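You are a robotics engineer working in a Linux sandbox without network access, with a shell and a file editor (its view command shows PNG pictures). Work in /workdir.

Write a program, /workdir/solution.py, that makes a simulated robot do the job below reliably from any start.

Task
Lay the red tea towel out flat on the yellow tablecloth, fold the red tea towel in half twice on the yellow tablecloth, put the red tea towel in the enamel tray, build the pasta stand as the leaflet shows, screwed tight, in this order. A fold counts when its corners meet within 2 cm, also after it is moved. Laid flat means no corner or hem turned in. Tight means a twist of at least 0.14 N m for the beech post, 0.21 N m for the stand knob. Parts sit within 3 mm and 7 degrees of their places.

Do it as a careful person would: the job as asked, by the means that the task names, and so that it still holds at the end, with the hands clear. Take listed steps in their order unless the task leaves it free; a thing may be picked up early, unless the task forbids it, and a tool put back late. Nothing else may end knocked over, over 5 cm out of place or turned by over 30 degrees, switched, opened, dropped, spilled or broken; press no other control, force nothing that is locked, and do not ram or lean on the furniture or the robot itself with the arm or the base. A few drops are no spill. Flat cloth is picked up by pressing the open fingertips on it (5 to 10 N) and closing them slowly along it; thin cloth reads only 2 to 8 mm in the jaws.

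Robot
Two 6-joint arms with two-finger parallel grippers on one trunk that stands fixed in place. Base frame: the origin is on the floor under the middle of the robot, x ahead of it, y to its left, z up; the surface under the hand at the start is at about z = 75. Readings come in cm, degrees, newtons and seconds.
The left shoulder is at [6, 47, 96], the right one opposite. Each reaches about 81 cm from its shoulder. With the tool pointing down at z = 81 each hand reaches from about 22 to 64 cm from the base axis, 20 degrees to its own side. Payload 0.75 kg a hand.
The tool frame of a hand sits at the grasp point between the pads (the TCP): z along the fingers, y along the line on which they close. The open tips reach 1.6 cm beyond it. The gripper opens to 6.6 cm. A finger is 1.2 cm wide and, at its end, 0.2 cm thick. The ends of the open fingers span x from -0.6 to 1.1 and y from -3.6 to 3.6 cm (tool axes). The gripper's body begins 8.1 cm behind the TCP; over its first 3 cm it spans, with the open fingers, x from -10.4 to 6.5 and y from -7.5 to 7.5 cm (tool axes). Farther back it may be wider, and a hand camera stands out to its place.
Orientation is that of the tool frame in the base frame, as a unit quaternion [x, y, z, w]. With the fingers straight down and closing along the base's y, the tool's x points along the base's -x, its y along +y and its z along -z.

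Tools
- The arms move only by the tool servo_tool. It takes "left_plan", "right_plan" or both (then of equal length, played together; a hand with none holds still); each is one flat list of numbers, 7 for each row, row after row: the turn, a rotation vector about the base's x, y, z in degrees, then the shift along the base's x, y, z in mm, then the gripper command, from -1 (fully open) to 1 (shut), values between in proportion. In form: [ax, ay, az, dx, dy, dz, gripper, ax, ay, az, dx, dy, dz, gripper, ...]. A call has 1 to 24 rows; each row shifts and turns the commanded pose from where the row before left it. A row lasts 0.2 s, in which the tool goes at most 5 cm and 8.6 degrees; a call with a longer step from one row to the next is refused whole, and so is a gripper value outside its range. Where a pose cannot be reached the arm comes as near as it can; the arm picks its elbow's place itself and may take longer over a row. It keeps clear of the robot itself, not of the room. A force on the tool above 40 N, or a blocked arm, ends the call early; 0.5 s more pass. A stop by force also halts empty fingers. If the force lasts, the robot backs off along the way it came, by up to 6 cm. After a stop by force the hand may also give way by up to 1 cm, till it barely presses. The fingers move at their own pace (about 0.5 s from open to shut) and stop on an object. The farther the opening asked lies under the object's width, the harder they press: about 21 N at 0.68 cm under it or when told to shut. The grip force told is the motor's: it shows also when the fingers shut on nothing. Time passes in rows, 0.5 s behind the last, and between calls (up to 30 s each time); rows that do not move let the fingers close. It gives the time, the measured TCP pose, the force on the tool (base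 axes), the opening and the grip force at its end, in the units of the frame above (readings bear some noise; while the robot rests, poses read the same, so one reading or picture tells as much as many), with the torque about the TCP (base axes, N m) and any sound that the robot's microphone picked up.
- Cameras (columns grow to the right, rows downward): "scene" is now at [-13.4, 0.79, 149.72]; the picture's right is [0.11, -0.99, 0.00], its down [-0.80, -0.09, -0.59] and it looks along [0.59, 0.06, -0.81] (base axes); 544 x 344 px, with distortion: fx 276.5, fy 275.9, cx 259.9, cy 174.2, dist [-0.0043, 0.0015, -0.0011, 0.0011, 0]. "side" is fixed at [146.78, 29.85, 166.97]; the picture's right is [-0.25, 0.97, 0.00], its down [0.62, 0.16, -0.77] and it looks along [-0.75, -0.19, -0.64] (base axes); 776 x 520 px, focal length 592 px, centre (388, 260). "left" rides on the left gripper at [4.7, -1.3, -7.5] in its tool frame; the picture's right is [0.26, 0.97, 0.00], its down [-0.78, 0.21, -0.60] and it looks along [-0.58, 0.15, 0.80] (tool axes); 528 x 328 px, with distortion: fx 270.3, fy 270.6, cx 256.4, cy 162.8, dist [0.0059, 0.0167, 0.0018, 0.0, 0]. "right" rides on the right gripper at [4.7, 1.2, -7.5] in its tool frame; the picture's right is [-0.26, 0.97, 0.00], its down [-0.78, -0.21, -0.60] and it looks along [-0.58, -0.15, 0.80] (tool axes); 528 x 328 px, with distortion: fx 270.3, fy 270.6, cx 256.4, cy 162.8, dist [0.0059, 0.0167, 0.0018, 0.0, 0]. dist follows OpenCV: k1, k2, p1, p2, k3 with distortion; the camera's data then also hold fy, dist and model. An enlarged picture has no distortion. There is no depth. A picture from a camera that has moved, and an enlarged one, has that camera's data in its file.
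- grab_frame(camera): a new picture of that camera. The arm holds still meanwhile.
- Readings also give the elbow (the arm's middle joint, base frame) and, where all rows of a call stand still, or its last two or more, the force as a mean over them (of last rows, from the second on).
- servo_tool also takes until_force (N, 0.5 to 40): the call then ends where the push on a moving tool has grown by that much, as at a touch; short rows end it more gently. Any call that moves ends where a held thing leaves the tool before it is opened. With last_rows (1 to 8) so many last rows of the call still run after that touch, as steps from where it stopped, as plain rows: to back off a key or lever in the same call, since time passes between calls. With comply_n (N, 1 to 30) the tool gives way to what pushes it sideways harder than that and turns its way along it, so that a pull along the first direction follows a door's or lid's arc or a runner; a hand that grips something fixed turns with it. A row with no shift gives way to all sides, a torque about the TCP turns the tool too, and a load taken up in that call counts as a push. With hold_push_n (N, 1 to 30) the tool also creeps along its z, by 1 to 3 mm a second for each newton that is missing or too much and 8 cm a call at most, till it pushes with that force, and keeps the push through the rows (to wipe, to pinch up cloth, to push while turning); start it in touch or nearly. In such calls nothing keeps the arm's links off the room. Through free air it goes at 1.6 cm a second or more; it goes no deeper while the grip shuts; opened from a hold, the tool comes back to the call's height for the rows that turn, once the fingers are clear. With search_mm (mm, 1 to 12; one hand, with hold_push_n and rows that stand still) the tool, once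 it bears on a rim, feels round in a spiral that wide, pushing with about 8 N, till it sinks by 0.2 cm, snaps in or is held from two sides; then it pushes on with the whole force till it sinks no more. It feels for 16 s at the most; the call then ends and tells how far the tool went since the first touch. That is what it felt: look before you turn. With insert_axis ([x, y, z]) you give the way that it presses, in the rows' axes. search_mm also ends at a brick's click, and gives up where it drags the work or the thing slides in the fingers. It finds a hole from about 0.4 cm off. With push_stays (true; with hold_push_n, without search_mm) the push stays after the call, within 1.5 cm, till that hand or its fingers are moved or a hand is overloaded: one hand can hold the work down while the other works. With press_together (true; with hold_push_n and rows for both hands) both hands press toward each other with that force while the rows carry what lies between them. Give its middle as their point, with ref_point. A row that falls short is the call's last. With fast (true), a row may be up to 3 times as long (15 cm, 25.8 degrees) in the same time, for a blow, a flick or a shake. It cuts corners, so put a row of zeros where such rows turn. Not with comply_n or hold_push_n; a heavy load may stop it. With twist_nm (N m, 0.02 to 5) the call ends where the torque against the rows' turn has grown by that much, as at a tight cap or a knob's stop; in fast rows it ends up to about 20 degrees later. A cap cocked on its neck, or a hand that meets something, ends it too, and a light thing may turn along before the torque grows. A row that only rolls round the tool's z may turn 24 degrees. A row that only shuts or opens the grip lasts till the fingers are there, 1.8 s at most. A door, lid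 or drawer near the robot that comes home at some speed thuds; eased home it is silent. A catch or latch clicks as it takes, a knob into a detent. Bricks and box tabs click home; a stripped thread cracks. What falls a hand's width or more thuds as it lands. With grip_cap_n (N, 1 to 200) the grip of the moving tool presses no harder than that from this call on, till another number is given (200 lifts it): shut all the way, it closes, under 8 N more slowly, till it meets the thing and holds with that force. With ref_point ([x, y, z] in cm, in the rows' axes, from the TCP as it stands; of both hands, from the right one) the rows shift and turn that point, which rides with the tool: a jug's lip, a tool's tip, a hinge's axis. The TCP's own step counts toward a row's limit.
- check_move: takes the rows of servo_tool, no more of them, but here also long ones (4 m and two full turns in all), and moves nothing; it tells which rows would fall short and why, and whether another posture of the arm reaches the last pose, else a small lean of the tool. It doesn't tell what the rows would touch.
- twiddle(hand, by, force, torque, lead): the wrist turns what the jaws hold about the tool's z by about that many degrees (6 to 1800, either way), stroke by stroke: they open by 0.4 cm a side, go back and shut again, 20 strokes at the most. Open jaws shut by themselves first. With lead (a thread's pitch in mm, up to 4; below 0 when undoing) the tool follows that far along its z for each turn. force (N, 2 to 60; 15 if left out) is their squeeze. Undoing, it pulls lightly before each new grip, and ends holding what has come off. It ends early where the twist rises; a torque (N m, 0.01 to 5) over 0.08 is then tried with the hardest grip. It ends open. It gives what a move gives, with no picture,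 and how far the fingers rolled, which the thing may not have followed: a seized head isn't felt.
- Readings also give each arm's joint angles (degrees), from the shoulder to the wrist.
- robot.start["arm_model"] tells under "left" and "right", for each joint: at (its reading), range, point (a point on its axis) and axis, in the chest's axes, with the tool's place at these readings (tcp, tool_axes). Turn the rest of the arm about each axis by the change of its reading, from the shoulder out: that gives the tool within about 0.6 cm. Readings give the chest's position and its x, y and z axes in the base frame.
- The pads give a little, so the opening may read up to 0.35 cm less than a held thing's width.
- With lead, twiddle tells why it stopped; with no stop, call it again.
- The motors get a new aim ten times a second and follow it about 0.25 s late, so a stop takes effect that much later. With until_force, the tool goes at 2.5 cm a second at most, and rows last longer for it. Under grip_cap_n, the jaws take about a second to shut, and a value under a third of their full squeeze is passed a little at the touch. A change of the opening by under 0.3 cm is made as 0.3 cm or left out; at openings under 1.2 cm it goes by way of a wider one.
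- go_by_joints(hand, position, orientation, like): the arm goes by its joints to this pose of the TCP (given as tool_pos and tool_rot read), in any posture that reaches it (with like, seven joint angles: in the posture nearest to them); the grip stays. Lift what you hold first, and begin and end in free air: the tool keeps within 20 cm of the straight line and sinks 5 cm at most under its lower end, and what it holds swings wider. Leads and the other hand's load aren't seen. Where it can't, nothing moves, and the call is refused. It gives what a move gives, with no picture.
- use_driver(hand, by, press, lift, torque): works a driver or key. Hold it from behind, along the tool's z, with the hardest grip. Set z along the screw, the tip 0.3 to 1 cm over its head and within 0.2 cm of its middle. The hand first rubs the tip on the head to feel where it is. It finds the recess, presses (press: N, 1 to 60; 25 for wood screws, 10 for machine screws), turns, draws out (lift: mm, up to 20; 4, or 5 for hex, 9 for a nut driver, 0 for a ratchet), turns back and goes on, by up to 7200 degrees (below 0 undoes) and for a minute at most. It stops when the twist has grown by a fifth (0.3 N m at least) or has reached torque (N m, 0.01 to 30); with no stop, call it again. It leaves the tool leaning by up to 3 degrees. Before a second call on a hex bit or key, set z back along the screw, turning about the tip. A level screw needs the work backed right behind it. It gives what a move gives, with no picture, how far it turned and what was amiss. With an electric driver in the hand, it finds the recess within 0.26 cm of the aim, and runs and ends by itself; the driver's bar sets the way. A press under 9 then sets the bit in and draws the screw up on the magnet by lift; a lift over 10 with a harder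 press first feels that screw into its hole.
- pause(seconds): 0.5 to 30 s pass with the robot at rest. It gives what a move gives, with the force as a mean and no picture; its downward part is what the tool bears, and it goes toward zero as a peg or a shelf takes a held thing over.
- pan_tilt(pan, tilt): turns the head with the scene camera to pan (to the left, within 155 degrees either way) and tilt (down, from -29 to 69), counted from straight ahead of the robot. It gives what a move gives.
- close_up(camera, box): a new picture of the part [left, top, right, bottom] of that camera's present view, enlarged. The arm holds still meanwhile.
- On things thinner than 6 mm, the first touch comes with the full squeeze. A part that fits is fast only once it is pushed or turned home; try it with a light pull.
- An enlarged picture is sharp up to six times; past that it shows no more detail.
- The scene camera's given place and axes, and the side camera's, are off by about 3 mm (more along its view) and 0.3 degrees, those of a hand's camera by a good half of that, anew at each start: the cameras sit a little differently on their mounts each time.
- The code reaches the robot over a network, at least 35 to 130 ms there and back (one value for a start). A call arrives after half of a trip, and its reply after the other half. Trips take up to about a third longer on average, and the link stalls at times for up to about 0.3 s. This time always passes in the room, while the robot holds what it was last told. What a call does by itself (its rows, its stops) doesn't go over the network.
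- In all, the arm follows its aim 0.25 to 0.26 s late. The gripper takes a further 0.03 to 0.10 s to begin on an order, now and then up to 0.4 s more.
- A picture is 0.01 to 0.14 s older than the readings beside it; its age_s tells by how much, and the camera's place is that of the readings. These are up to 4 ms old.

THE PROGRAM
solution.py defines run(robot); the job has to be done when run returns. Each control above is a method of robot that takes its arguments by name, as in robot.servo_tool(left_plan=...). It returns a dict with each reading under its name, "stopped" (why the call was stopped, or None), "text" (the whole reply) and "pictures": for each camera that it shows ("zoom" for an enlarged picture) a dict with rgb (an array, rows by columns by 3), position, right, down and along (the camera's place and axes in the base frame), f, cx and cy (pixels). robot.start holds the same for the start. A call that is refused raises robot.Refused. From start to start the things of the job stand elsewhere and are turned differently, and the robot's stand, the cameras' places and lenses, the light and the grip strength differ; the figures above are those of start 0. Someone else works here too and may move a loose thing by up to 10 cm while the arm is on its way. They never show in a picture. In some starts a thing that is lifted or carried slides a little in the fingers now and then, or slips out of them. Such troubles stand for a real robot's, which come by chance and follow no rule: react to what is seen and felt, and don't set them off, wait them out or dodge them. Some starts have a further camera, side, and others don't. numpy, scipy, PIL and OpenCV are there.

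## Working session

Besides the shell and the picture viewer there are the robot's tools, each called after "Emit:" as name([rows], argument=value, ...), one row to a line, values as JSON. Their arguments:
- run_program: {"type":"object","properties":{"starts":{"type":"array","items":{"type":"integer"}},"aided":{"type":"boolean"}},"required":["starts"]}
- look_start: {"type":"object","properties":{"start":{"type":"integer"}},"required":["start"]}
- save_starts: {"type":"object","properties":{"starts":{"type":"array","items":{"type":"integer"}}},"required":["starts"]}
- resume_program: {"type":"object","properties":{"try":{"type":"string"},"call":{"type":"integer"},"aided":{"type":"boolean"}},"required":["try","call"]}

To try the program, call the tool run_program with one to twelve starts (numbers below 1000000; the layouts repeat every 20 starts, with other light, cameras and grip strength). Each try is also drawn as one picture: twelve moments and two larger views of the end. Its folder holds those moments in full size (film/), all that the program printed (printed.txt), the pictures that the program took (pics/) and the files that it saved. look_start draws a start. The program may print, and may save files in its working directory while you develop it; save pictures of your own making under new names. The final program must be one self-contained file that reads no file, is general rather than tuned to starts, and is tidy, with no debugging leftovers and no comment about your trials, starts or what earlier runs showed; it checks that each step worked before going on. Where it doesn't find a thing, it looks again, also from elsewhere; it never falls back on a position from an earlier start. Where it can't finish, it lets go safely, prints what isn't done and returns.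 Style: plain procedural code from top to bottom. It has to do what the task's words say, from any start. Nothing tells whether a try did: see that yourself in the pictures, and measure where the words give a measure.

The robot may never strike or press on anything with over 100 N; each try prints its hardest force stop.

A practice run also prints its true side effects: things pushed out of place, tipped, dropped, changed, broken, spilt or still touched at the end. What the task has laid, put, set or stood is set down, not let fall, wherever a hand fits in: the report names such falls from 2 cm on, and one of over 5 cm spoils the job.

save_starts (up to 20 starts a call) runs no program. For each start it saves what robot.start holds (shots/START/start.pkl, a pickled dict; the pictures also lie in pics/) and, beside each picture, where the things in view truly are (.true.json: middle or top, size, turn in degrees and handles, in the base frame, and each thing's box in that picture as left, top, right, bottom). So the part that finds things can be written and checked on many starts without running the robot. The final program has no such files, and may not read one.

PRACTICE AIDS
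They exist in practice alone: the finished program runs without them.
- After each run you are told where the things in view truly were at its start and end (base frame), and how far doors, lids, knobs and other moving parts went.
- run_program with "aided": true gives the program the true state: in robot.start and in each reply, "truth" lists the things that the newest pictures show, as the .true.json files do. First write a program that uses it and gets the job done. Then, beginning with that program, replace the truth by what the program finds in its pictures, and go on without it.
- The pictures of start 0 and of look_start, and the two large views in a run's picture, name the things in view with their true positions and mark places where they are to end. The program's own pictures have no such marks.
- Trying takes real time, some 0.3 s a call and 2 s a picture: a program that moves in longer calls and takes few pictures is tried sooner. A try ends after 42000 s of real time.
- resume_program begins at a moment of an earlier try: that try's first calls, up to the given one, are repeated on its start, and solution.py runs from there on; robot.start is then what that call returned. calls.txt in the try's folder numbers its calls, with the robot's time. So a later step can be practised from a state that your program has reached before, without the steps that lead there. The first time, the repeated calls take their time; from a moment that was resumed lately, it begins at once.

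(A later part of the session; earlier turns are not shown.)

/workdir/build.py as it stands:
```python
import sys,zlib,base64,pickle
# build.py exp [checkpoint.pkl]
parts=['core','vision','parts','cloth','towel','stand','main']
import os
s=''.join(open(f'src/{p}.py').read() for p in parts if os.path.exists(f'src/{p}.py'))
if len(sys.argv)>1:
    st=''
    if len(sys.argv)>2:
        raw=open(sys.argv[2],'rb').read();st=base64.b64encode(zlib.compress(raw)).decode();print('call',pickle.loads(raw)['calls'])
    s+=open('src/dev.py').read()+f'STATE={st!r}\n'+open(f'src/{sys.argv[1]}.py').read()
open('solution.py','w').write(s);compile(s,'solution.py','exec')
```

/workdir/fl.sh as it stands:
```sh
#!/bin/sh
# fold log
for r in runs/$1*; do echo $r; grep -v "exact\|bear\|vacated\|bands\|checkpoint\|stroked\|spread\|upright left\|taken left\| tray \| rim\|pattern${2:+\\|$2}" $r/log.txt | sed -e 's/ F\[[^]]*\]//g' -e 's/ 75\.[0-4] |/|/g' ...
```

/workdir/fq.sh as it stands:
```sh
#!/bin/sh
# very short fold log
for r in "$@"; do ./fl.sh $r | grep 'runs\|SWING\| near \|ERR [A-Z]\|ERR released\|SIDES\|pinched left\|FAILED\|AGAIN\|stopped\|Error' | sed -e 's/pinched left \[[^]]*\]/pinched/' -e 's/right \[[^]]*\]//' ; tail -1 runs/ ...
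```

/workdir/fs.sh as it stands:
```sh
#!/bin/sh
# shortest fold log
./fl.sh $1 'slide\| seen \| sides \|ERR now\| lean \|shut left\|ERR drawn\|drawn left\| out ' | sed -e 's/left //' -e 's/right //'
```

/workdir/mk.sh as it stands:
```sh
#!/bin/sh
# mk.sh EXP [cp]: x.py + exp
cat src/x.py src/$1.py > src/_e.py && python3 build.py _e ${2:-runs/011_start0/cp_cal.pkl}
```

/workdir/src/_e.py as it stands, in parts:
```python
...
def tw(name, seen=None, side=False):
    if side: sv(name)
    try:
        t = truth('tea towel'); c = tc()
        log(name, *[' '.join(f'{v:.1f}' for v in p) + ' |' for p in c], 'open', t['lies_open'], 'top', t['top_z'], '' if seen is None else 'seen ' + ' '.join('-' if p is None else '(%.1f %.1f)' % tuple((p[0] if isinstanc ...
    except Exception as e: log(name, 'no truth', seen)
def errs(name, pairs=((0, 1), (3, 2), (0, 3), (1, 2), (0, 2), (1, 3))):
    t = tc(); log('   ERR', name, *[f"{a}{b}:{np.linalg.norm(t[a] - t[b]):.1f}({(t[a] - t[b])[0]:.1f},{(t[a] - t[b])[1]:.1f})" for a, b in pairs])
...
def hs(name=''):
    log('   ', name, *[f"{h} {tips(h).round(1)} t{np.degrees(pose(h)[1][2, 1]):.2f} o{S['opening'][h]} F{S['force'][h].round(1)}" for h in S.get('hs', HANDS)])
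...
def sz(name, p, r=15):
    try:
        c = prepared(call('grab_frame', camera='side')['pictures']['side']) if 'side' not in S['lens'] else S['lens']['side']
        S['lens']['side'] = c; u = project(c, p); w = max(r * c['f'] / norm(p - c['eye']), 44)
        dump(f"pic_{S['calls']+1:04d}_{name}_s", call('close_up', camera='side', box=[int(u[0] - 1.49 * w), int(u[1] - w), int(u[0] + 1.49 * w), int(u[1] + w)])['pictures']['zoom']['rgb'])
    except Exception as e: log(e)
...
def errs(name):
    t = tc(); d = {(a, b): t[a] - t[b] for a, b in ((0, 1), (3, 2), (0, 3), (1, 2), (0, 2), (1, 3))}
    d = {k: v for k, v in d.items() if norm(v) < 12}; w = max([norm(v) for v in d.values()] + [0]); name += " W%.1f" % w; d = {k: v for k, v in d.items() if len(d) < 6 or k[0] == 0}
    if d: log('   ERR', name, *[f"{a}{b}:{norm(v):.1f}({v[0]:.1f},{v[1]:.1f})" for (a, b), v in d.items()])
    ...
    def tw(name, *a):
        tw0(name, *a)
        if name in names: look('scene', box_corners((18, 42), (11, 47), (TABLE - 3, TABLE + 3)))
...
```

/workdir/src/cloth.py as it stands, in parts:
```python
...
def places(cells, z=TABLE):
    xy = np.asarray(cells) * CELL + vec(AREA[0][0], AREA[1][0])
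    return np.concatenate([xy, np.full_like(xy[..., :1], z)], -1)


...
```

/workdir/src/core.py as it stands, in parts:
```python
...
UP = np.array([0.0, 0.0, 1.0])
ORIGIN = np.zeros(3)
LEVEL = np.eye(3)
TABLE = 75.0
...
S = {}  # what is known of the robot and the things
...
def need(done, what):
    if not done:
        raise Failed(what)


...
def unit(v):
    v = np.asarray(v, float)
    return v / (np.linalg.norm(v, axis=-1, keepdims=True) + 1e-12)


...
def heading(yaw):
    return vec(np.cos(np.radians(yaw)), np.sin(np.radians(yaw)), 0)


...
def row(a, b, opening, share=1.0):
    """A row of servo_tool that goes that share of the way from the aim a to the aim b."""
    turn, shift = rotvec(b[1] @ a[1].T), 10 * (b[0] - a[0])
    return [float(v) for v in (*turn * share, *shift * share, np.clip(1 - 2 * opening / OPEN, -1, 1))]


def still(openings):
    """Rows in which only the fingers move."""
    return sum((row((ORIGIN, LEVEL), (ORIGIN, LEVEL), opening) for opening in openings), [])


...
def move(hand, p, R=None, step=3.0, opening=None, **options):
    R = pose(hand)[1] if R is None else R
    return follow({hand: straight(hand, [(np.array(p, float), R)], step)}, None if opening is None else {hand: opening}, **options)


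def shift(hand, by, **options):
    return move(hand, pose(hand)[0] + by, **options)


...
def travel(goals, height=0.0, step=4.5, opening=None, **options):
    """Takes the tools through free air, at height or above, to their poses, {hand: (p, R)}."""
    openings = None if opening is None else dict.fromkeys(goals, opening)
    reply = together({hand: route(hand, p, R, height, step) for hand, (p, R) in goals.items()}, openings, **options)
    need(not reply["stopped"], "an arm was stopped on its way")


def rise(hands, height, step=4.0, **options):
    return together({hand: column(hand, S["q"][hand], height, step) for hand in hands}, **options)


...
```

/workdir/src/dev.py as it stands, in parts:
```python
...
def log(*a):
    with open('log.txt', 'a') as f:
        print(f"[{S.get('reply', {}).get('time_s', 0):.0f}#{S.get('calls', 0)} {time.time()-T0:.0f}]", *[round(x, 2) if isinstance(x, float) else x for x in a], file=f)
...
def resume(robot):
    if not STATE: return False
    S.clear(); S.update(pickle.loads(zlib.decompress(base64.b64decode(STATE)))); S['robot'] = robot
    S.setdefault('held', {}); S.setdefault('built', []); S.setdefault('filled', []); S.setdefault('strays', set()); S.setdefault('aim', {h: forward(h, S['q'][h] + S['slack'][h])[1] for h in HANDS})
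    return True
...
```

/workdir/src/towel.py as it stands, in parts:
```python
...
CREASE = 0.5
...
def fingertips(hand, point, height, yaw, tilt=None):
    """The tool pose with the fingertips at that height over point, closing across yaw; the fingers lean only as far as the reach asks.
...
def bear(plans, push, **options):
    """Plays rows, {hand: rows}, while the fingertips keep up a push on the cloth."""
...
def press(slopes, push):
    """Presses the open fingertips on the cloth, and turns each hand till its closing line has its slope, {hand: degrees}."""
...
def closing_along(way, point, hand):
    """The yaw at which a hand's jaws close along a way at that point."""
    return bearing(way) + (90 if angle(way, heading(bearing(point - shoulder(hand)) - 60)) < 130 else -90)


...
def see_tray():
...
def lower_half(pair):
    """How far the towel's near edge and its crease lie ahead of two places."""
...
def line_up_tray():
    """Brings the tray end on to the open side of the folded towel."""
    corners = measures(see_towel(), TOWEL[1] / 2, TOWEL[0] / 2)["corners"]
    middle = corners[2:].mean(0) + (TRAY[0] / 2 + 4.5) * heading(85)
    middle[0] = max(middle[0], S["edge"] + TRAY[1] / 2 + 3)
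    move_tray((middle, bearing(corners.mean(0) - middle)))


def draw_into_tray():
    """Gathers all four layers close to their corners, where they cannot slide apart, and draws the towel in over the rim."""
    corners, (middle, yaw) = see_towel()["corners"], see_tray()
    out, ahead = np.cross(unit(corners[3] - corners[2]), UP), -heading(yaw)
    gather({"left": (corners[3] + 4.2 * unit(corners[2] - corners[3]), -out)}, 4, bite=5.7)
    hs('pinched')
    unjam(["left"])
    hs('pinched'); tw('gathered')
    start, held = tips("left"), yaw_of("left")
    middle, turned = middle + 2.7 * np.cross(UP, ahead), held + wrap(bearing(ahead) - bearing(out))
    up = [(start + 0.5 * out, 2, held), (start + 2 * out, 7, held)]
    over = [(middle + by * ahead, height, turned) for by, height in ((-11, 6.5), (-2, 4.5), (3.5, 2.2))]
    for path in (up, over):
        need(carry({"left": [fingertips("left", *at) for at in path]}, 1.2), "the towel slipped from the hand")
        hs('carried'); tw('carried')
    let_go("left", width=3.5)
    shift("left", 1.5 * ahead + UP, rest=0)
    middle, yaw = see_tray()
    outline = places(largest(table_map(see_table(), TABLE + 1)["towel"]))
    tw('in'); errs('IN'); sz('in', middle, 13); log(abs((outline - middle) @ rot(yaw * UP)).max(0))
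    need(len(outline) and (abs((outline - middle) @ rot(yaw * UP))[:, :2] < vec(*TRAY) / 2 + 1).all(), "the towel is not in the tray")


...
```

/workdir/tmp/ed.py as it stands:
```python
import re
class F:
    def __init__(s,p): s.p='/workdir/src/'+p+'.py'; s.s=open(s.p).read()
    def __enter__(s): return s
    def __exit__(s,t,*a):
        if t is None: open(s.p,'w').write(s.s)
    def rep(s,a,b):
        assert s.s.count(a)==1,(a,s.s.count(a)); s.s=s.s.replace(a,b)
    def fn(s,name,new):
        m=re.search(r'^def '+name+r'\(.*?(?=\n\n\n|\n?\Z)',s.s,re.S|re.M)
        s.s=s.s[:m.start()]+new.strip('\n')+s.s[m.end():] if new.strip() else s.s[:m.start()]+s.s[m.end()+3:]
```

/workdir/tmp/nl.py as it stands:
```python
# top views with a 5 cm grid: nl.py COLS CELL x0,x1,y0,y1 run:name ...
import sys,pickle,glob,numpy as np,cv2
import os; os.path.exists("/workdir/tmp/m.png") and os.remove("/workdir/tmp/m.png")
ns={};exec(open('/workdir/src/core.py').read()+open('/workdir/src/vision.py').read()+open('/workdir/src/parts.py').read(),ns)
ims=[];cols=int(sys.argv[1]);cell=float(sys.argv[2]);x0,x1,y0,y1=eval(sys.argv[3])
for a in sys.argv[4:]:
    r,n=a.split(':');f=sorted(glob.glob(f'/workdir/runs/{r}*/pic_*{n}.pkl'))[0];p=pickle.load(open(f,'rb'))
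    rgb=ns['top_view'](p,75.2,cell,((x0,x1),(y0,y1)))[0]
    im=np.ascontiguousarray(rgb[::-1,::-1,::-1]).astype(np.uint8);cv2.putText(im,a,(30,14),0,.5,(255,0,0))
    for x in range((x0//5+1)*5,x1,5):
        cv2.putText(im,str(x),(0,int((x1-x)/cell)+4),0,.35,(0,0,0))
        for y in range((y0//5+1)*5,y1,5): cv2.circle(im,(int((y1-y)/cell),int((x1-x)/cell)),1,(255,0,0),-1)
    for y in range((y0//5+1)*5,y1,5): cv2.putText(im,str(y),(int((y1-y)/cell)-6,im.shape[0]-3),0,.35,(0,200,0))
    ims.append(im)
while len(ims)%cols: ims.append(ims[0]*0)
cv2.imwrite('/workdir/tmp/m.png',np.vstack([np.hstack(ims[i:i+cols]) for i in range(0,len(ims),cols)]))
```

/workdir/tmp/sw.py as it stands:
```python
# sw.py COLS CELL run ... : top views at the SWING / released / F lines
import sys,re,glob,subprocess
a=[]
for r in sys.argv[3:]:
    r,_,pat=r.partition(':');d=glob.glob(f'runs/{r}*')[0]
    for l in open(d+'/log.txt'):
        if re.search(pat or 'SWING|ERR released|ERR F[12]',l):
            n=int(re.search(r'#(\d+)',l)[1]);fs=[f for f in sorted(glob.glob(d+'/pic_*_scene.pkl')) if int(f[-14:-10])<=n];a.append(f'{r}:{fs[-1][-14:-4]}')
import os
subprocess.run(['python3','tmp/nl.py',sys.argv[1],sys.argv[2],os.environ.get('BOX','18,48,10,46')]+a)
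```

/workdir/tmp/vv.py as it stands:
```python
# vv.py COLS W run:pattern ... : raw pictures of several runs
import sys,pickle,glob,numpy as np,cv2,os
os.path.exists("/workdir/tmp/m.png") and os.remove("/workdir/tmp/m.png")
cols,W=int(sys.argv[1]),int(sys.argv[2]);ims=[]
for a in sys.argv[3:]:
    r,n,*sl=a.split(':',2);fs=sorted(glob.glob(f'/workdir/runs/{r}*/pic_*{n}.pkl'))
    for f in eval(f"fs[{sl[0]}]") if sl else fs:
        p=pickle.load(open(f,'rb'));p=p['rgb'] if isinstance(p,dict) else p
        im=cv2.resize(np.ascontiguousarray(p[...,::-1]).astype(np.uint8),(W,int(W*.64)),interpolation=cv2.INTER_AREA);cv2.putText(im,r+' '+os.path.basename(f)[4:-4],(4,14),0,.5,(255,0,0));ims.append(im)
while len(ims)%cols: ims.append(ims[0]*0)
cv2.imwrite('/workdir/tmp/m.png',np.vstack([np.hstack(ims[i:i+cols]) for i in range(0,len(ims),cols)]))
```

Emit:
resume_program(try="117_start3", call=198, aided=true)

```text
start 3: the program ran to its end; ended at 437 s after 54 calls; force stops 0; side effects: towel tray was pushed out of place; pasta towel is still touched; picture: runs/131_start3/film.png
truly, at the start (base frame, cm): red tea towel middle [46.3, 26.5, 75.9], its own corners [[29.9, 33.9, 75.1], [28.1, 20.8, 75.1], [63.4, 20.1, 75.1], [61.7, 34.9, 75.1]], 51% lying open; yellow tablecloth top [58.6, 16.1, 75.0], turned -90.0 degrees; towel tray top [41.3, 52.3, 75.4], turned -93.0 degrees; marble foot middle [50.1, 3.1, 77.6], turned -90.0 degrees; walnut hub middle [34.6, 5.1, 77.0], turned -90.0 degrees; brass washer middle [49.1, -12.9, 76.9], turned -90.0 degrees; drying rod middle [36.1, -2.4, 77.1], turned -90.0 degrees; drying rod middle [36.1, -6.2, 77.1], turned -90.0 degrees; drying rod middle [36.1, -10.0, 77.1], turned -90.0 degrees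; drying rod middle [36.1, -13.8, 77.1], turned -90.0 degrees; drying rod middle [36.1, -17.6, 77.1], turned -90.0 degrees; drying rod middle [36.1, -21.4, 77.1], turned -90.0 degrees; drying rod middle [36.1, -25.2, 77.1], turned -90.0 degrees; drying rod middle [36.1, -29.0, 77.1], turned -90.0 degrees; beech post middle [55.6, -17.8, 77.7], turned 0.0 degrees; stand knob middle [49.1, -20.9, 77.4], turned -90.0 degrees
truly, at the end (base frame, cm): red tea towel middle [33.5, 21.7, 76.0], its own corners [[35.4, 29.0, 78.2], [28.7, 31.7, 75.1], [28.8, 31.7, 75.6], [36.0, 29.7, 77.8]], 25% lying open; yellow tablecloth top [58.6, 16.1, 75.0], turned -90.0 degrees; towel tray top [46.1, 59.1, 75.4], turned -91.0 degrees; marble foot middle [50.1, 3.1, 77.6], turned -90.0 degrees; walnut hub middle [37.7, 4.6, 77.0], turned -91.0 degrees; brass washer middle [49.1, -12.9, 76.9], turned -90.0 degrees; drying rod middle [36.1, -2.4, 77.1], turned -90.0 degrees; drying rod middle [36.1, -6.2, 77.1], turned -90.0 degrees; drying rod middle [36.1, -10.0, 77.1], turned -90.0 degrees; drying rod middle [36.1, -13.8, 77.1], turned -90.0 degrees; drying rod middle [36.1, -17.6, 77.1], turned -90.0 degrees; drying rod middle [36.1, -21.4, 77.1], turned -90.0 degrees; drying rod middle [36.1, -25.2, 77.1], turned -90.0 degrees; drying rod middle [36.1, -29.0, 77.1], turned -90.0 degrees; beech post middle [55.6, -17.8, 77.7], turned 0.0 degrees; stand knob middle [49.1, -20.9, 77.4], turned -90.0 degrees
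```

```bash
cd /workdir && ./fq.sh 131; BOX=18,50,9,41 python3 tmp/sw.py 4 0.085 131
```

```text
runs/131_start3
#210 ERR TURNED W0.6 01:0.6(-0.1,-0.2,-0.6) 32:0.2(0.1,-0.2,-0.1)
#236 pinched o0.36  o0.33
#241 near [24.71 13.07 28.34 31.34] span 12.5
#244 SWING [8. 8.] edge [-0.17 -0.03] excess [0.85 0.15] along [6.21 5.85]
#246 SWING [9.23 8.4 ] edge [0.07 0.01] excess [ 0.59 -0.02] along [4.82 5.6 ]
#249 SWING [10.18 8.37] edge [-0.08 0.08] excess [ 0.47 -0.44] along [3.87 5.62]
#252 FAILED the crease is not to be seen
[436#252 259
```

View /workdir/tmp/m.png

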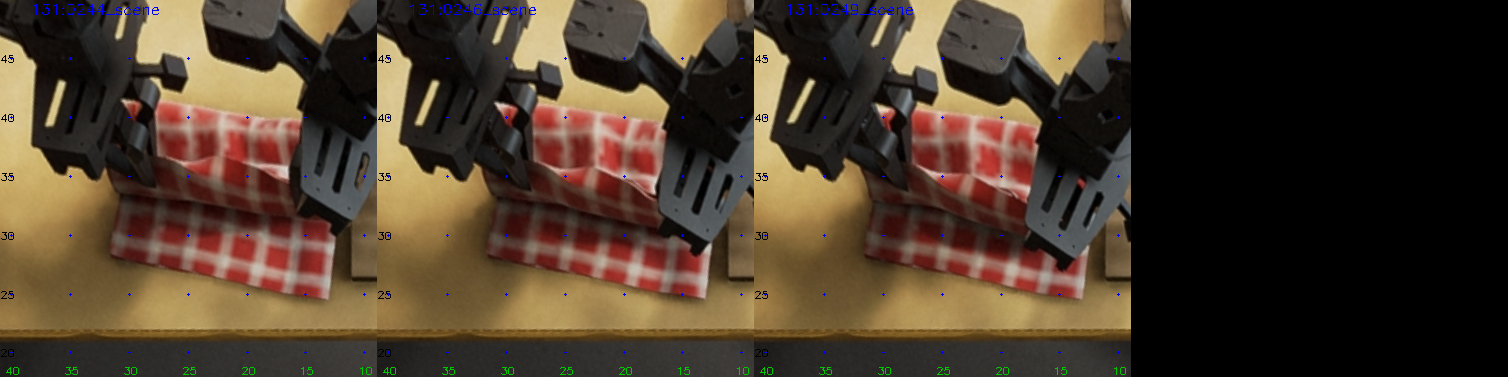

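```bash
cd /workdir && cat > /tmp/p.py <<'E'
import sys; sys.path.append('tmp')
from ed import F
with F('towel') as f:
    f.rep('''        need(len(rows) > 12, "the crease is not to be seen")
''', '''        if len(rows) < 12:
            return None
''')
    f.rep('lie ahead of two places."""', 'lie ahead of two places, or None."""')
    f.rep('''        edge, crease = lower_half(pair)
''', '''        edge, crease = lower_half(pair) or (np.zeros(2), length / 2 - CREASE)
''')
    f.rep('abs(excess).max() < 0.4', '(abs(excess) < (0.7, 0.45)).all()')
    f.rep('''    for _ in range(4):
        arc =''', '''    for _ in range(3):
        arc =''')
E
python3 /tmp/p.py; ./mk.sh e54 runs/117_start3/cp_fold1.pkl
```

```text
call 198
```

Emit:
resume_program(try="117_start3", call=198, aided=true)

```text
start 3: the program ran to its end; ended at 497 s after 89 calls; force stops 0; side effects: towel tray was pushed out of place; picture: runs/132_start3/film.png
truly, at the start (base frame, cm): red tea towel middle [46.3, 26.5, 75.9], its own corners [[29.9, 33.9, 75.1], [28.1, 20.8, 75.1], [63.4, 20.1, 75.1], [61.7, 34.9, 75.1]], 51% lying open; yellow tablecloth top [58.6, 16.1, 75.0], turned -90.0 degrees; towel tray top [41.3, 52.3, 75.4], turned -93.0 degrees; marble foot middle [50.1, 3.1, 77.6], turned -90.0 degrees; walnut hub middle [34.6, 5.1, 77.0], turned -90.0 degrees; brass washer middle [49.1, -12.9, 76.9], turned -90.0 degrees; drying rod middle [36.1, -2.4, 77.1], turned -90.0 degrees; drying rod middle [36.1, -6.2, 77.1], turned -90.0 degrees; drying rod middle [36.1, -10.0, 77.1], turned -90.0 degrees; drying rod middle [36.1, -13.8, 77.1], turned -90.0 degrees; drying rod middle [36.1, -17.6, 77.1], turned -90.0 degrees; drying rod middle [36.1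, -21.4, 77.1], turned -90.0 degrees; drying rod middle [36.1, -25.2, 77.1], turned -90.0 degrees; drying rod middle [36.1, -29.0, 77.1], turned -90.0 degrees; beech post middle [55.6, -17.8, 77.7], turned 0.0 degrees; stand knob middle [49.1, -20.9, 77.4], turned -90.0 degrees
truly, at the end (base frame, cm): red tea towel middle [32.8, 45.2, 76.3], its own corners [[28.8, 54.7, 78.2], [29.0, 54.5, 75.5], [29.9, 54.9, 76.6], [27.9, 55.2, 76.5]], 25% lying open; yellow tablecloth top [58.6, 16.1, 75.0], turned -90.0 degrees; towel tray top [34.2, 47.9, 75.4], turned 171.0 degrees; marble foot middle [50.1, 3.1, 77.6], turned -90.0 degrees; walnut hub middle [37.7, 4.6, 77.0], turned -91.0 degrees; brass washer middle [49.1, -12.9, 76.9], turned -90.0 degrees; drying rod middle [36.1, -2.4, 77.1], turned -90.0 degrees; drying rod middle [36.1, -6.2, 77.1], turned -90.0 degrees; drying rod middle [36.1, -10.0, 77.1], turned -90.0 degrees; drying rod middle [36.1, -13.8, 77.1], turned -90.0 degrees; drying rod middle [36.1, -17.6, 77.1], turned -90.0 degrees; drying rod middle [36.1, -21.4, 77.1], turned -90.0 degrees; drying rod middle [36.1, -25.2, 77.1], turned -90.0 degrees; drying rod middle [36.1, -29.0, 77.1], turned -90.0 degrees; beech post middle [55.6, -17.8, 77.7], turned 0.0 degrees; stand knob middle [49.1, -20.9, 77.4], turned -90.0 degrees
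```

Emit:
resume_program(try="117_start3", call=198, aided=true)

```text
start 3: the program ran to its end; ended at 508 s after 93 calls; force stops 0; side effects: towel tray was pushed out of place; picture: runs/133_start3/film.png
truly, at the start (base frame, cm): red tea towel middle [46.3, 26.5, 75.9], its own corners [[29.9, 33.9, 75.1], [28.1, 20.8, 75.1], [63.4, 20.1, 75.1], [61.7, 34.9, 75.1]], 51% lying open; yellow tablecloth top [58.6, 16.1, 75.0], turned -90.0 degrees; towel tray top [41.3, 52.3, 75.4], turned -93.0 degrees; marble foot middle [50.1, 3.1, 77.6], turned -90.0 degrees; walnut hub middle [34.6, 5.1, 77.0], turned -90.0 degrees; brass washer middle [49.1, -12.9, 76.9], turned -90.0 degrees; drying rod middle [36.1, -2.4, 77.1], turned -90.0 degrees; drying rod middle [36.1, -6.2, 77.1], turned -90.0 degrees; drying rod middle [36.1, -10.0, 77.1], turned -90.0 degrees; drying rod middle [36.1, -13.8, 77.1], turned -90.0 degrees; drying rod middle [36.1, -17.6, 77.1], turned -90.0 degrees; drying rod middle [36.1, -21.4, 77.1], turned -90.0 degrees; drying rod middle [36.1, -25.2, 77.1], turned -90.0 degrees; drying rod middle [36.1, -29.0, 77.1], turned -90.0 degrees; beech post middle [55.6, -17.8, 77.7], turned 0.0 degrees; stand knob middle [49.1, -20.9, 77.4], turned -90.0 degrees
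truly, at the end (base frame, cm): red tea towel middle [33.0, 47.3, 76.0], its own corners [[29.8, 57.8, 77.0], [29.9, 56.9, 75.5], [28.8, 55.0, 75.5], [28.7, 56.6, 75.5]], 28% lying open; yellow tablecloth top [58.6, 16.1, 75.0], turned -90.0 degrees; towel tray top [34.4, 49.0, 75.4], turned 171.0 degrees; marble foot middle [50.1, 3.1, 77.6], turned -90.0 degrees; walnut hub middle [37.7, 4.6, 77.0], turned -91.0 degrees; brass washer middle [49.1, -12.9, 76.9], turned -90.0 degrees; drying rod middle [36.1, -2.4, 77.1], turned -90.0 degrees; drying rod middle [36.1, -6.2, 77.1], turned -90.0 degrees; drying rod middle [36.1, -10.0, 77.1], turned -90.0 degrees; drying rod middle [36.1, -13.8, 77.1], turned -90.0 degrees; drying rod middle [36.1, -17.6, 77.1], turned -90.0 degrees; drying rod middle [36.1, -21.4, 77.1], turned -90.0 degrees; drying rod middle [36.1, -25.2, 77.1], turned -90.0 degrees; drying rod middle [36.1, -29.0, 77.1], turned -90.0 degrees; beech post middle [55.6, -17.8, 77.7], turned 0.0 degrees; stand knob middle [49.1, -20.9, 77.4], turned -90.0 degrees
```

```bash
cd /workdir && ./fq.sh 132 133; BOX=18,50,9,41 python3 tmp/sw.py 5 0.1 132 133
```

```text
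runs/132_start3
#210 ERR TURNED W0.6 01:0.6(0.0,-0.2,-0.6) 32:0.2(0.1,-0.2,-0.1)
#236 pinched o0.36  o0.3
#241 near [24.91 13.27 28.63 31.41] span 12.64
#244 SWING [8. 8.] edge [-0.28 0.17] excess [ 0.26 -0.16] along [6.29 5.74]
#247 ERR released W7.2 01:0.3(-0.1,-0.1,-0.3) 03:5.5(-4.8,2.1,-1.8) 02:2.3(2.1,0.5,-0.7)
#256 ERR F2 W2.2 01:0.3(-0.1,-0.1,-0.3) 03:2.0(1.1,1.4,-0.9) 02:2.1(2.0,0.5,-0.6)
#256 SIDES [14.68 16.9 14.82 19.57]
#276 pinched o0.99  o0.0
#278 pinched o0.48  o0.0
#285 ERR IN W2.7 01:1.5(-0.9,-0.4,-1.1) 03:2.7(0.2,-0.2,-2.7) 02:1.6(1.1,-0.7,-1.0)
[496#287 330
runs/133_start3
#210 ERR TURNED W0.6 01:0.6(0.0,-0.2,-0.6) 32:0.2(0.1,-0.2,-0.1)
#237 pinched o0.36  o0.51
#241 near [23.91 14.47 27.43 32.61] span 12.63
#244 SWING [8. 8.] edge [0.09 0.02] excess [0.78 0.03] along [5.97 5.85]
#248 SWING [9.35 8.2 ] edge [0.15 0.02] excess [0.6 0.07] along [4.24 5.82]
#251 ERR released W6.1 01:0.5(0.1,0.3,-0.4) 03:5.2(-3.7,1.8,-3.1) 02:1.7(1.6,0.2,-0.6)
#261 ERR F2 W2.1 01:0.2(0.0,0.1,-0.2) 03:1.4(-0.7,-0.4,-1.1) 02:1.4(1.3,-0.2,-0.5)
#261 SIDES [14.4 18.85 14.52 19.32]
#280 pinched o0.51  o0.0
#282 pinched o0.42  o0.0
#289 ERR IN W3.3 01:2.2(1.1,1.9,0.0) 03:1.8(0.1,-0.9,-1.5) 02:1.2(1.2,0.3,0.0)
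[508#291 363
```

View /workdir/tmp/m.png

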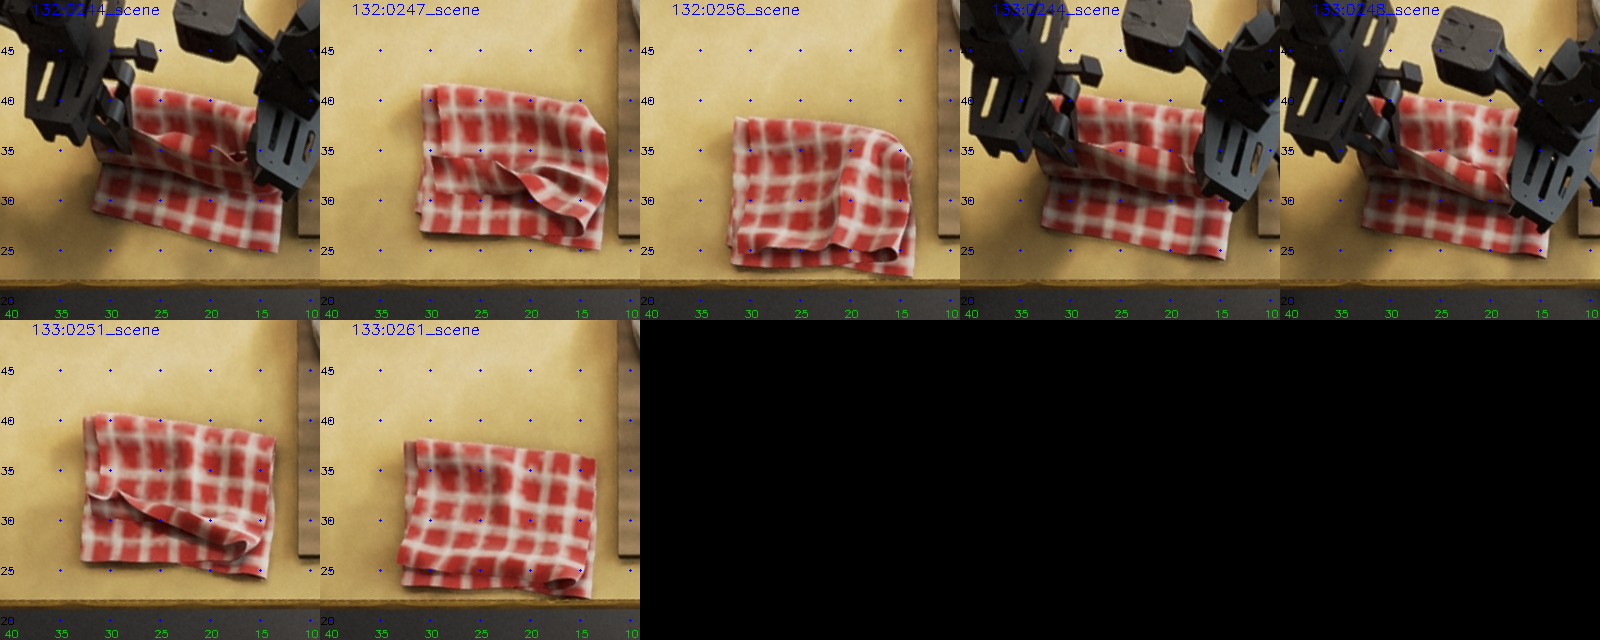

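```bash
cd /workdir; for r in 132 133; do ./fl.sh $r | grep 'gathered\|carried [0-9]\| in '; done; python3 tmp/vv.py 2 640 132:_s 133:_s
```

```text
#278 gathered 26.7 26.4| 26.3 26.6 76.4|25.4 28.1 75.9|24.4 25.4 79.1| 
#279 carried 27.2 27.8 82.4|26.8 27.8 83.5|25.9 29.4 82.8|24.9 26.8 86.0| 
#280 carried 30.8 51.4 77.3|30.5 51.4 78.4|29.7 53.0 77.7|28.5 50.5 80.9| 
#285 in 29.4 54.8 75.5|30.3 55.1 76.6|28.3 55.5 76.5|29.2 55.0 78.2| 
#282 gathered 26.9 29.4 75.5|25.4 27.9| 24.7 27.9 77.3|24.5 26.4 80.7| 
#283 carried 28.8 30.9 80.8|25.9 29.4 82.1|25.2 29.2 84.3|25.0 27.8 87.6| 
#284 carried 33.0 54.2 75.5|29.5 53.4 77.0|28.9 53.2 79.3|28.6 51.8 82.6| 
#289 in 30.3 57.1 75.5|29.2 55.2 75.5|29.1 56.9 75.5|30.2 58.0 77.0| 
```

View /workdir/tmp/m.png

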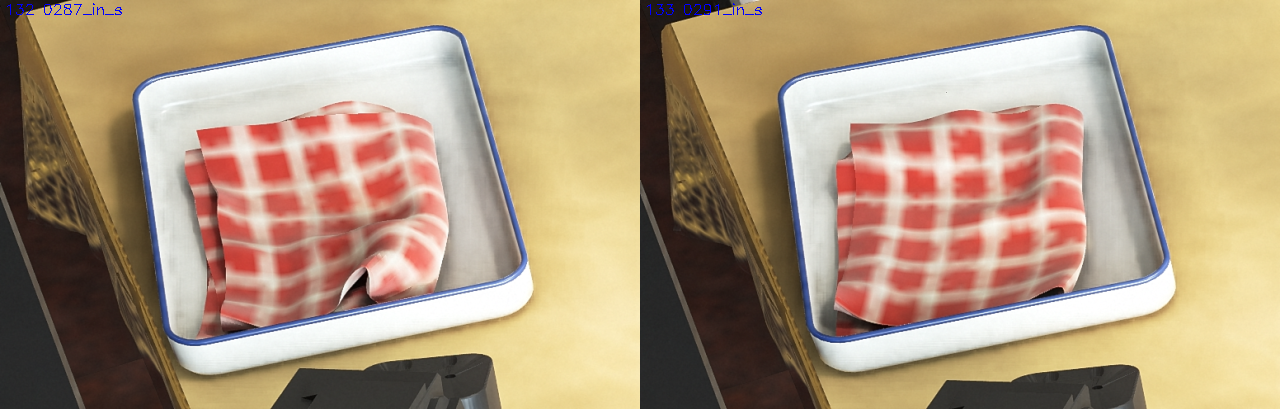

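```bash
cd /workdir && cat > /tmp/p.py <<'E'
import sys; sys.path.append('tmp')
from ed import F
with F('towel') as f:
    f.fn('even_up', '''def smooth_out(start, way):
    """One finger pins the towel at start, while the other irons its layers that way."""
    p, R = fingertips("left", start, 1.5, closing_along(way, start, "left"), 0)
    travel({"left": (p, R)}, TABLE + 7, 2.5, opening=1.3)
    press({"left": 2 * np.sign(R[:, 1] @ way)}, 5)
    hs('iron'); errs('PINNED')
    S["grip"]["left"] = 6.1
    bear({"left": sum((row((ORIGIN, LEVEL), (0.3 * way, LEVEL), opening) for opening in np.linspace(1.9, 6.1, 8)), [])}, 5)
    hs('ironed'); errs('IRONED')
    rise(["left"], TABLE + 8, rest=0)
''')
    f.rep('(3.5, 2.2))]', '(5.5, 2.4))]')
    f.rep('''    shift("left", 1.5 * ahead + UP, rest=0)
    middle, yaw = see_tray()
''', '''    shift("left", 1.5 * ahead + UP, rest=0)
    rise(["left"], TABLE + 8); errs('DROPPED'); tw('dropped'); sz('in', middle, 13)
    smooth_out(middle + 3 * ahead, heading(yaw + 205))
    middle, yaw = see_tray()
''')
E
python3 /tmp/p.py; cat > src/e55.py <<'E'
def run(robot):
    resume(robot); S['hs'] = ['left']
    try: line_up_tray(); draw_into_tray()
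    except Failed as e: log('FAILED', e)
E
./mk.sh e55 runs/133_start3/cp_fold2.pkl
```

```text
call 261
```

Emit:
resume_program(try="133_start3", call=261, aided=true)

```text
start 3: the program ran to its end; ended at 520 s after 39 calls; force stops 0; side effects: towel tray was pushed out of place; picture: runs/134_start3/film.png
truly, at the start (base frame, cm): red tea towel middle [46.3, 26.5, 75.9], its own corners [[29.9, 33.9, 75.1], [28.1, 20.8, 75.1], [63.4, 20.1, 75.1], [61.7, 34.9, 75.1]], 51% lying open; yellow tablecloth top [58.6, 16.1, 75.0], turned -90.0 degrees; towel tray top [41.3, 52.3, 75.4], turned -93.0 degrees; marble foot middle [50.1, 3.1, 77.6], turned -90.0 degrees; walnut hub middle [34.6, 5.1, 77.0], turned -90.0 degrees; brass washer middle [49.1, -12.9, 76.9], turned -90.0 degrees; drying rod middle [36.1, -2.4, 77.1], turned -90.0 degrees; drying rod middle [36.1, -6.2, 77.1], turned -90.0 degrees; drying rod middle [36.1, -10.0, 77.1], turned -90.0 degrees; drying rod middle [36.1, -13.8, 77.1], turned -90.0 degrees; drying rod middle [36.1, -17.6, 77.1], turned -90.0 degrees; drying rod middle [36.1, -21.4, 77.1], turned -90.0 degrees; drying rod middle [36.1, -25.2, 77.1], turned -90.0 degrees; drying rod middle [36.1, -29.0, 77.1], turned -90.0 degrees; beech post middle [55.6, -17.8, 77.7], turned 0.0 degrees; stand knob middle [49.1, -20.9, 77.4], turned -90.0 degrees
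truly, at the end (base frame, cm): red tea towel middle [33.1, 49.7, 75.9], its own corners [[29.9, 61.1, 76.0], [30.4, 58.0, 75.5], [28.9, 58.7, 75.5], [28.4, 60.2, 75.5]], 28% lying open; yellow tablecloth top [58.6, 16.1, 75.0], turned -90.0 degrees; towel tray top [34.3, 48.9, 75.4], turned 170.0 degrees; marble foot middle [50.1, 3.1, 77.6], turned -90.0 degrees; walnut hub middle [37.7, 4.6, 77.0], turned -91.0 degrees; brass washer middle [49.1, -12.9, 76.9], turned -90.0 degrees; drying rod middle [36.1, -2.4, 77.1], turned -90.0 degrees; drying rod middle [36.1, -6.2, 77.1], turned -90.0 degrees; drying rod middle [36.1, -10.0, 77.1], turned -90.0 degrees; drying rod middle [36.1, -13.8, 77.1], turned -90.0 degrees; drying rod middle [36.1, -17.6, 77.1], turned -90.0 degrees; drying rod middle [36.1, -21.4, 77.1], turned -90.0 degrees; drying rod middle [36.1, -25.2, 77.1], turned -90.0 degrees; drying rod middle [36.1, -29.0, 77.1], turned -90.0 degrees; beech post middle [55.6, -17.8, 77.7], turned 0.0 degrees; stand knob middle [49.1, -20.9, 77.4], turned -90.0 degrees
```

```bash
cd /workdir; ./fs.sh 134; tail -1 runs/134*/log.txt | cut -d']' -f1; python3 tmp/vv.py 2 640 134:_s
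```

```text
runs/134_start3
#280 pressed [27.4 30.2 75. ] o6.6
#281 pinched [27.5 26.8 75.4] o0.84
#283 pinched [27.2 26.4 75.2] o0.72
#283 gathered 26.2 27.8 77.4|26.0 27.9 77.9|26.0 27.4 79.6|25.1 26.2 80.7| 
#284 carried [27.7 28.1 82.3] o0.72
#284 carried 26.6 29.4 84.4|26.5 29.6 85.0|26.5 28.9 86.6|25.6 27.8 87.7| 
#286 carried [31.6 54. 77.3] o0.72
#286 carried 30.3 55.1 79.4|30.3 55.2 80.0|30.2 54.6 81.6|29.2 53.5 82.8| 
#289 ERR DROPPED W2.7 01:1.5(1.4,-0.6,-0.1) 03:2.6(0.7,-2.3,-1.0) 02:2.7(1.7,-2.0,-0.6)
#289 dropped 30.9 57.5 76.1|29.5 58.1 76.2|29.2 59.5 76.7|30.2 59.9 77.1| 
#294 iron [31.2 52.2 75.6] o1.32
#294 ERR PINNED W2.7 01:1.4(1.3,-0.6,-0.2) 03:2.6(0.8,-2.1,-1.4) 02:2.7(1.6,-2.0,-0.9)
#295 ironed [30.7 54.3 75.7] o6.09
#295 ERR IRONED W3.4 01:1.5(1.2,-0.9,-0.1) 03:3.4(0.2,-3.2,-1.2) 02:3.0(1.8,-2.4,-0.1)
#299 in 30.8 58.2 75.5|29.3 59.0 75.5|28.8 60.5 75.5|30.3 61.4 76.0| 
#299 ERR IN W3.2 01:1.7(1.5,-0.7,0.0) 03:3.2(0.5,-3.1,-0.5) 02:3.0(2.0,-2.2,0.0)
#300 [11.58 8.48 0. ]
[520#300 405
```

View /workdir/tmp/m.png

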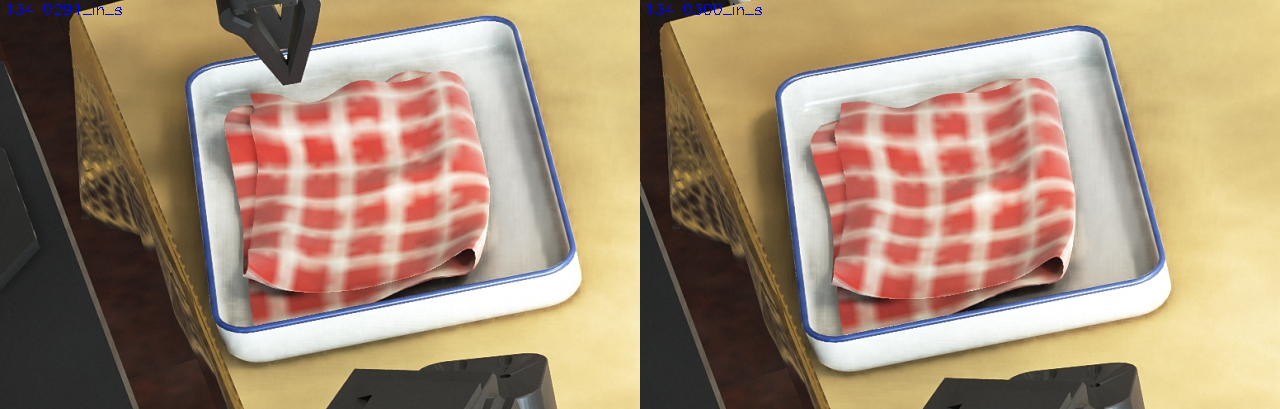

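```bash
cd /workdir; sed -i 's/4, bite=5.7)/4, bite=6.5)/; s/smooth_out(middle + 3 \* ahead, heading(yaw + 205))/smooth_out(middle + 5.5 * ahead, heading(yaw + 240))/; s/(5.5, 2.4))\]/(4.5, 2.4))]/' src/towel.py; ./mk.sh e55 runs/133_start3/cp_fold2.pkl; cat > fc.sh <<'E'
#!/bin/sh
for r in "$@"; do ./fs.sh $r | grep 'runs\|pressed \[\|pinched \[\|gathered\|ERR DROPPED\|ERR IN\|FAILED\|stopped\|Error' ; done
E
chmod +x fc.sh; grep seen runs/134*/log.txt | head -2
```

```text
call 261
[457#262 260] seen 25.4 32.9 75.1 | 25.4 32.8 75.3 | 24.1 33.0 75.6 | 26.1 33.2 76.2 | open 0.27 top 77.5 seen (21.9 13.9) (36.3 13.5) (38.0 32.2) (23.5 33.1)
[477#274 280] seen 25.4 32.9 75.1 | 25.4 32.8 75.3 | 24.1 33.0 75.6 | 26.1 33.2 76.2 | open 0.27 top 77.5 seen (21.9 13.9) (36.3 13.5) (38.0 32.2) (23.5 33.1)
```

Emit:
resume_program(try="133_start3", call=261, aided=true)

```text
start 3: the program ran to its end; ended at 523 s after 37 calls; force stops 0; side effects: towel tray was pushed out of place; picture: runs/135_start3/film.png
truly, at the start (base frame, cm): red tea towel middle [46.3, 26.5, 75.9], its own corners [[29.9, 33.9, 75.1], [28.1, 20.8, 75.1], [63.4, 20.1, 75.1], [61.7, 34.9, 75.1]], 51% lying open; yellow tablecloth top [58.6, 16.1, 75.0], turned -90.0 degrees; towel tray top [41.3, 52.3, 75.4], turned -93.0 degrees; marble foot middle [50.1, 3.1, 77.6], turned -90.0 degrees; walnut hub middle [34.6, 5.1, 77.0], turned -90.0 degrees; brass washer middle [49.1, -12.9, 76.9], turned -90.0 degrees; drying rod middle [36.1, -2.4, 77.1], turned -90.0 degrees; drying rod middle [36.1, -6.2, 77.1], turned -90.0 degrees; drying rod middle [36.1, -10.0, 77.1], turned -90.0 degrees; drying rod middle [36.1, -13.8, 77.1], turned -90.0 degrees; drying rod middle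 [36.1, -17.6, 77.1], turned -90.0 degrees; drying rod middle [36.1, -21.4, 77.1], turned -90.0 degrees; drying rod middle [36.1, -25.2, 77.1], turned -90.0 degrees; drying rod middle [36.1, -29.0, 77.1], turned -90.0 degrees; beech post middle [55.6, -17.8, 77.7], turned 0.0 degrees; stand knob middle [49.1, -20.9, 77.4], turned -90.0 degrees
truly, at the end (base frame, cm): red tea towel middle [33.5, 47.4, 76.3], its own corners [[28.6, 57.4, 75.5], [27.9, 53.7, 76.9], [29.5, 54.7, 76.1], [27.4, 52.9, 77.1]], 25% lying open; yellow tablecloth top [58.6, 16.1, 75.0], turned -90.0 degrees; towel tray top [34.4, 48.9, 75.4], turned 170.0 degrees; marble foot middle [50.1, 3.1, 77.6], turned -90.0 degrees; walnut hub middle [37.7, 4.6, 77.0], turned -91.0 degrees; brass washer middle [49.1, -12.9, 76.9], turned -90.0 degrees; drying rod middle [36.1, -2.4, 77.1], turned -90.0 degrees; drying rod middle [36.1, -6.2, 77.1], turned -90.0 degrees; drying rod middle [36.1, -10.0, 77.1], turned -90.0 degrees; drying rod middle [36.1, -13.8, 77.1], turned -90.0 degrees; drying rod middle [36.1, -17.6, 77.1], turned -90.0 degrees; drying rod middle [36.1, -21.4, 77.1], turned -90.0 degrees; drying rod middle [36.1, -25.2, 77.1], turned -90.0 degrees; drying rod middle [36.1, -29.0, 77.1], turned -90.0 degrees; beech post middle [55.6, -17.8, 77.7], turned 0.0 degrees; stand knob middle [49.1, -20.9, 77.4], turned -90.0 degrees
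```

Emit:
resume_program(try="133_start3", call=261, aided=true)

```text
start 3: the program ran to its end; ended at 530 s after 39 calls; force stops 0; side effects: towel tray was pushed out of place; picture: runs/136_start3/film.png
truly, at the start (base frame, cm): red tea towel middle [46.3, 26.5, 75.9], its own corners [[29.9, 33.9, 75.1], [28.1, 20.8, 75.1], [63.4, 20.1, 75.1], [61.7, 34.9, 75.1]], 51% lying open; yellow tablecloth top [58.6, 16.1, 75.0], turned -90.0 degrees; towel tray top [41.3, 52.3, 75.4], turned -93.0 degrees; marble foot middle [50.1, 3.1, 77.6], turned -90.0 degrees; walnut hub middle [34.6, 5.1, 77.0], turned -90.0 degrees; brass washer middle [49.1, -12.9, 76.9], turned -90.0 degrees; drying rod middle [36.1, -2.4, 77.1], turned -90.0 degrees; drying rod middle [36.1, -6.2, 77.1], turned -90.0 degrees; drying rod middle [36.1, -10.0, 77.1], turned -90.0 degrees; drying rod middle [36.1, -13.8, 77.1], turned -90.0 degrees; drying rod middle [36.1, -17.6, 77.1], turned -90.0 degrees; drying rod middle [36.1, -21.4, 77.1], turned -90.0 degrees; drying rod middle [36.1, -25.2, 77.1], turned -90.0 degrees; drying rod middle [36.1, -29.0, 77.1], turned -90.0 degrees; beech post middle [55.6, -17.8, 77.7], turned 0.0 degrees; stand knob middle [49.1, -20.9, 77.4], turned -90.0 degrees
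truly, at the end (base frame, cm): red tea towel middle [33.6, 48.1, 75.9], its own corners [[30.1, 59.0, 75.5], [30.5, 56.6, 75.5], [29.6, 57.0, 75.5], [29.1, 58.9, 75.5]], 28% lying open; yellow tablecloth top [58.6, 16.1, 75.0], turned -90.0 degrees; towel tray top [34.4, 49.0, 75.4], turned 170.0 degrees; marble foot middle [50.1, 3.1, 77.6], turned -90.0 degrees; walnut hub middle [37.7, 4.6, 77.0], turned -91.0 degrees; brass washer middle [49.1, -12.9, 76.9], turned -90.0 degrees; drying rod middle [36.1, -2.4, 77.1], turned -90.0 degrees; drying rod middle [36.1, -6.2, 77.1], turned -90.0 degrees; drying rod middle [36.1, -10.0, 77.1], turned -90.0 degrees; drying rod middle [36.1, -13.8, 77.1], turned -90.0 degrees; drying rod middle [36.1, -17.6, 77.1], turned -90.0 degrees; drying rod middle [36.1, -21.4, 77.1], turned -90.0 degrees; drying rod middle [36.1, -25.2, 77.1], turned -90.0 degrees; drying rod middle [36.1, -29.0, 77.1], turned -90.0 degrees; beech post middle [55.6, -17.8, 77.7], turned 0.0 degrees; stand knob middle [49.1, -20.9, 77.4], turned -90.0 degrees
```

```bash
cd /workdir; ./fc.sh 135 136
```

```text
runs/135_start3
#279 pressed [27.4 29.4 75. ] o6.57
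#280 pinched [27. 26.2 75.2] o0.57
#282 pinched [27. 25.8 75.2] o0.63
#282 gathered 25.9 27.4 77.1|25.8 26.4 78.3|24.0 26.4 77.5|24.0 27.2 80.1| 
#288 ERR DROPPED W2.8 01:2.8(-1.7,-0.3,-2.2) 03:2.6(0.4,-0.5,-2.5) 02:1.5(0.3,0.2,-1.5)
#297 ERR IN W4.9 01:2.0(-1.6,-1.0,0.8) 03:4.0(-0.7,-3.7,1.4) 02:1.0(0.5,0.8,-0.2)
runs/136_start3
#280 pressed [27.2 29.4 75.1] o6.6
#281 pinched [27. 26.1 75.2] o0.57
#283 pinched [26.9 25.8 75.2] o0.72
#283 gathered 26.1 26.9 76.7|26.3 26.8 76.8|24.2 27.6 77.5|24.7 27.4 78.9| 
#289 ERR DROPPED W2.5 01:0.8(0.7,-0.3,-0.1) 03:2.0(0.2,-2.0,0.0) 02:2.5(1.4,-2.0,0.7)
#299 ERR IN W2.7 01:1.0(0.9,-0.4,0.0) 03:2.4(0.4,-2.4,0.0) 02:2.7(1.4,-2.3,0.0)
```

```bash
cd /workdir; tail -qn1 runs/13[56]*/log.txt | cut -d']' -f1; cat > /tmp/p.py <<'E'
import sys; sys.path.append('tmp')
from ed import F
with F('towel') as f:
    f.rep('4.2 * unit(corners[2] - corners[3]), -out)}, 4, bite=6.5)', '5 * unit(corners[2] - corners[3]), -out)}, 4, bite=5.6)')
    f.rep('middle + 2.7 * np.cross', 'middle + 1.3 * np.cross')
    f.rep('(start + 2 * out, 7, held)]', '(start, 7, held), (start, 11, held)]')
    f.rep('((-11, 6.5), (-2, 4.5), (4.5, 2.4))', '((-11, 11), (-3, 10.5), (1, 7), (4.5, 2.4))')
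    f.rep('''    smooth_out(middle + 5.5 * ahead, heading(yaw + 240))
''', '''    move("left", *fingertips("left", middle + 7.5 * ahead + 3 * np.cross(UP, ahead), 6, turned), opening=0, rest=0)
    shift("left", -4.3 * UP, step=1.0, rest=0)
    bear({"left": still([0] * 4)}, 3)
    hs('pat'); tw('pat')
''')
    f.rep("; sz('in', middle, 13)\n    move", "\n    move")
E
python3 /tmp/p.py; ./mk.sh e55 runs/133_start3/cp_fold2.pkl; sed -i 's/ERR IN\\|/ERR IN\\| pat \\|/' fc.sh
```

```text
[522#298 170
[530#300 168
call 261
```

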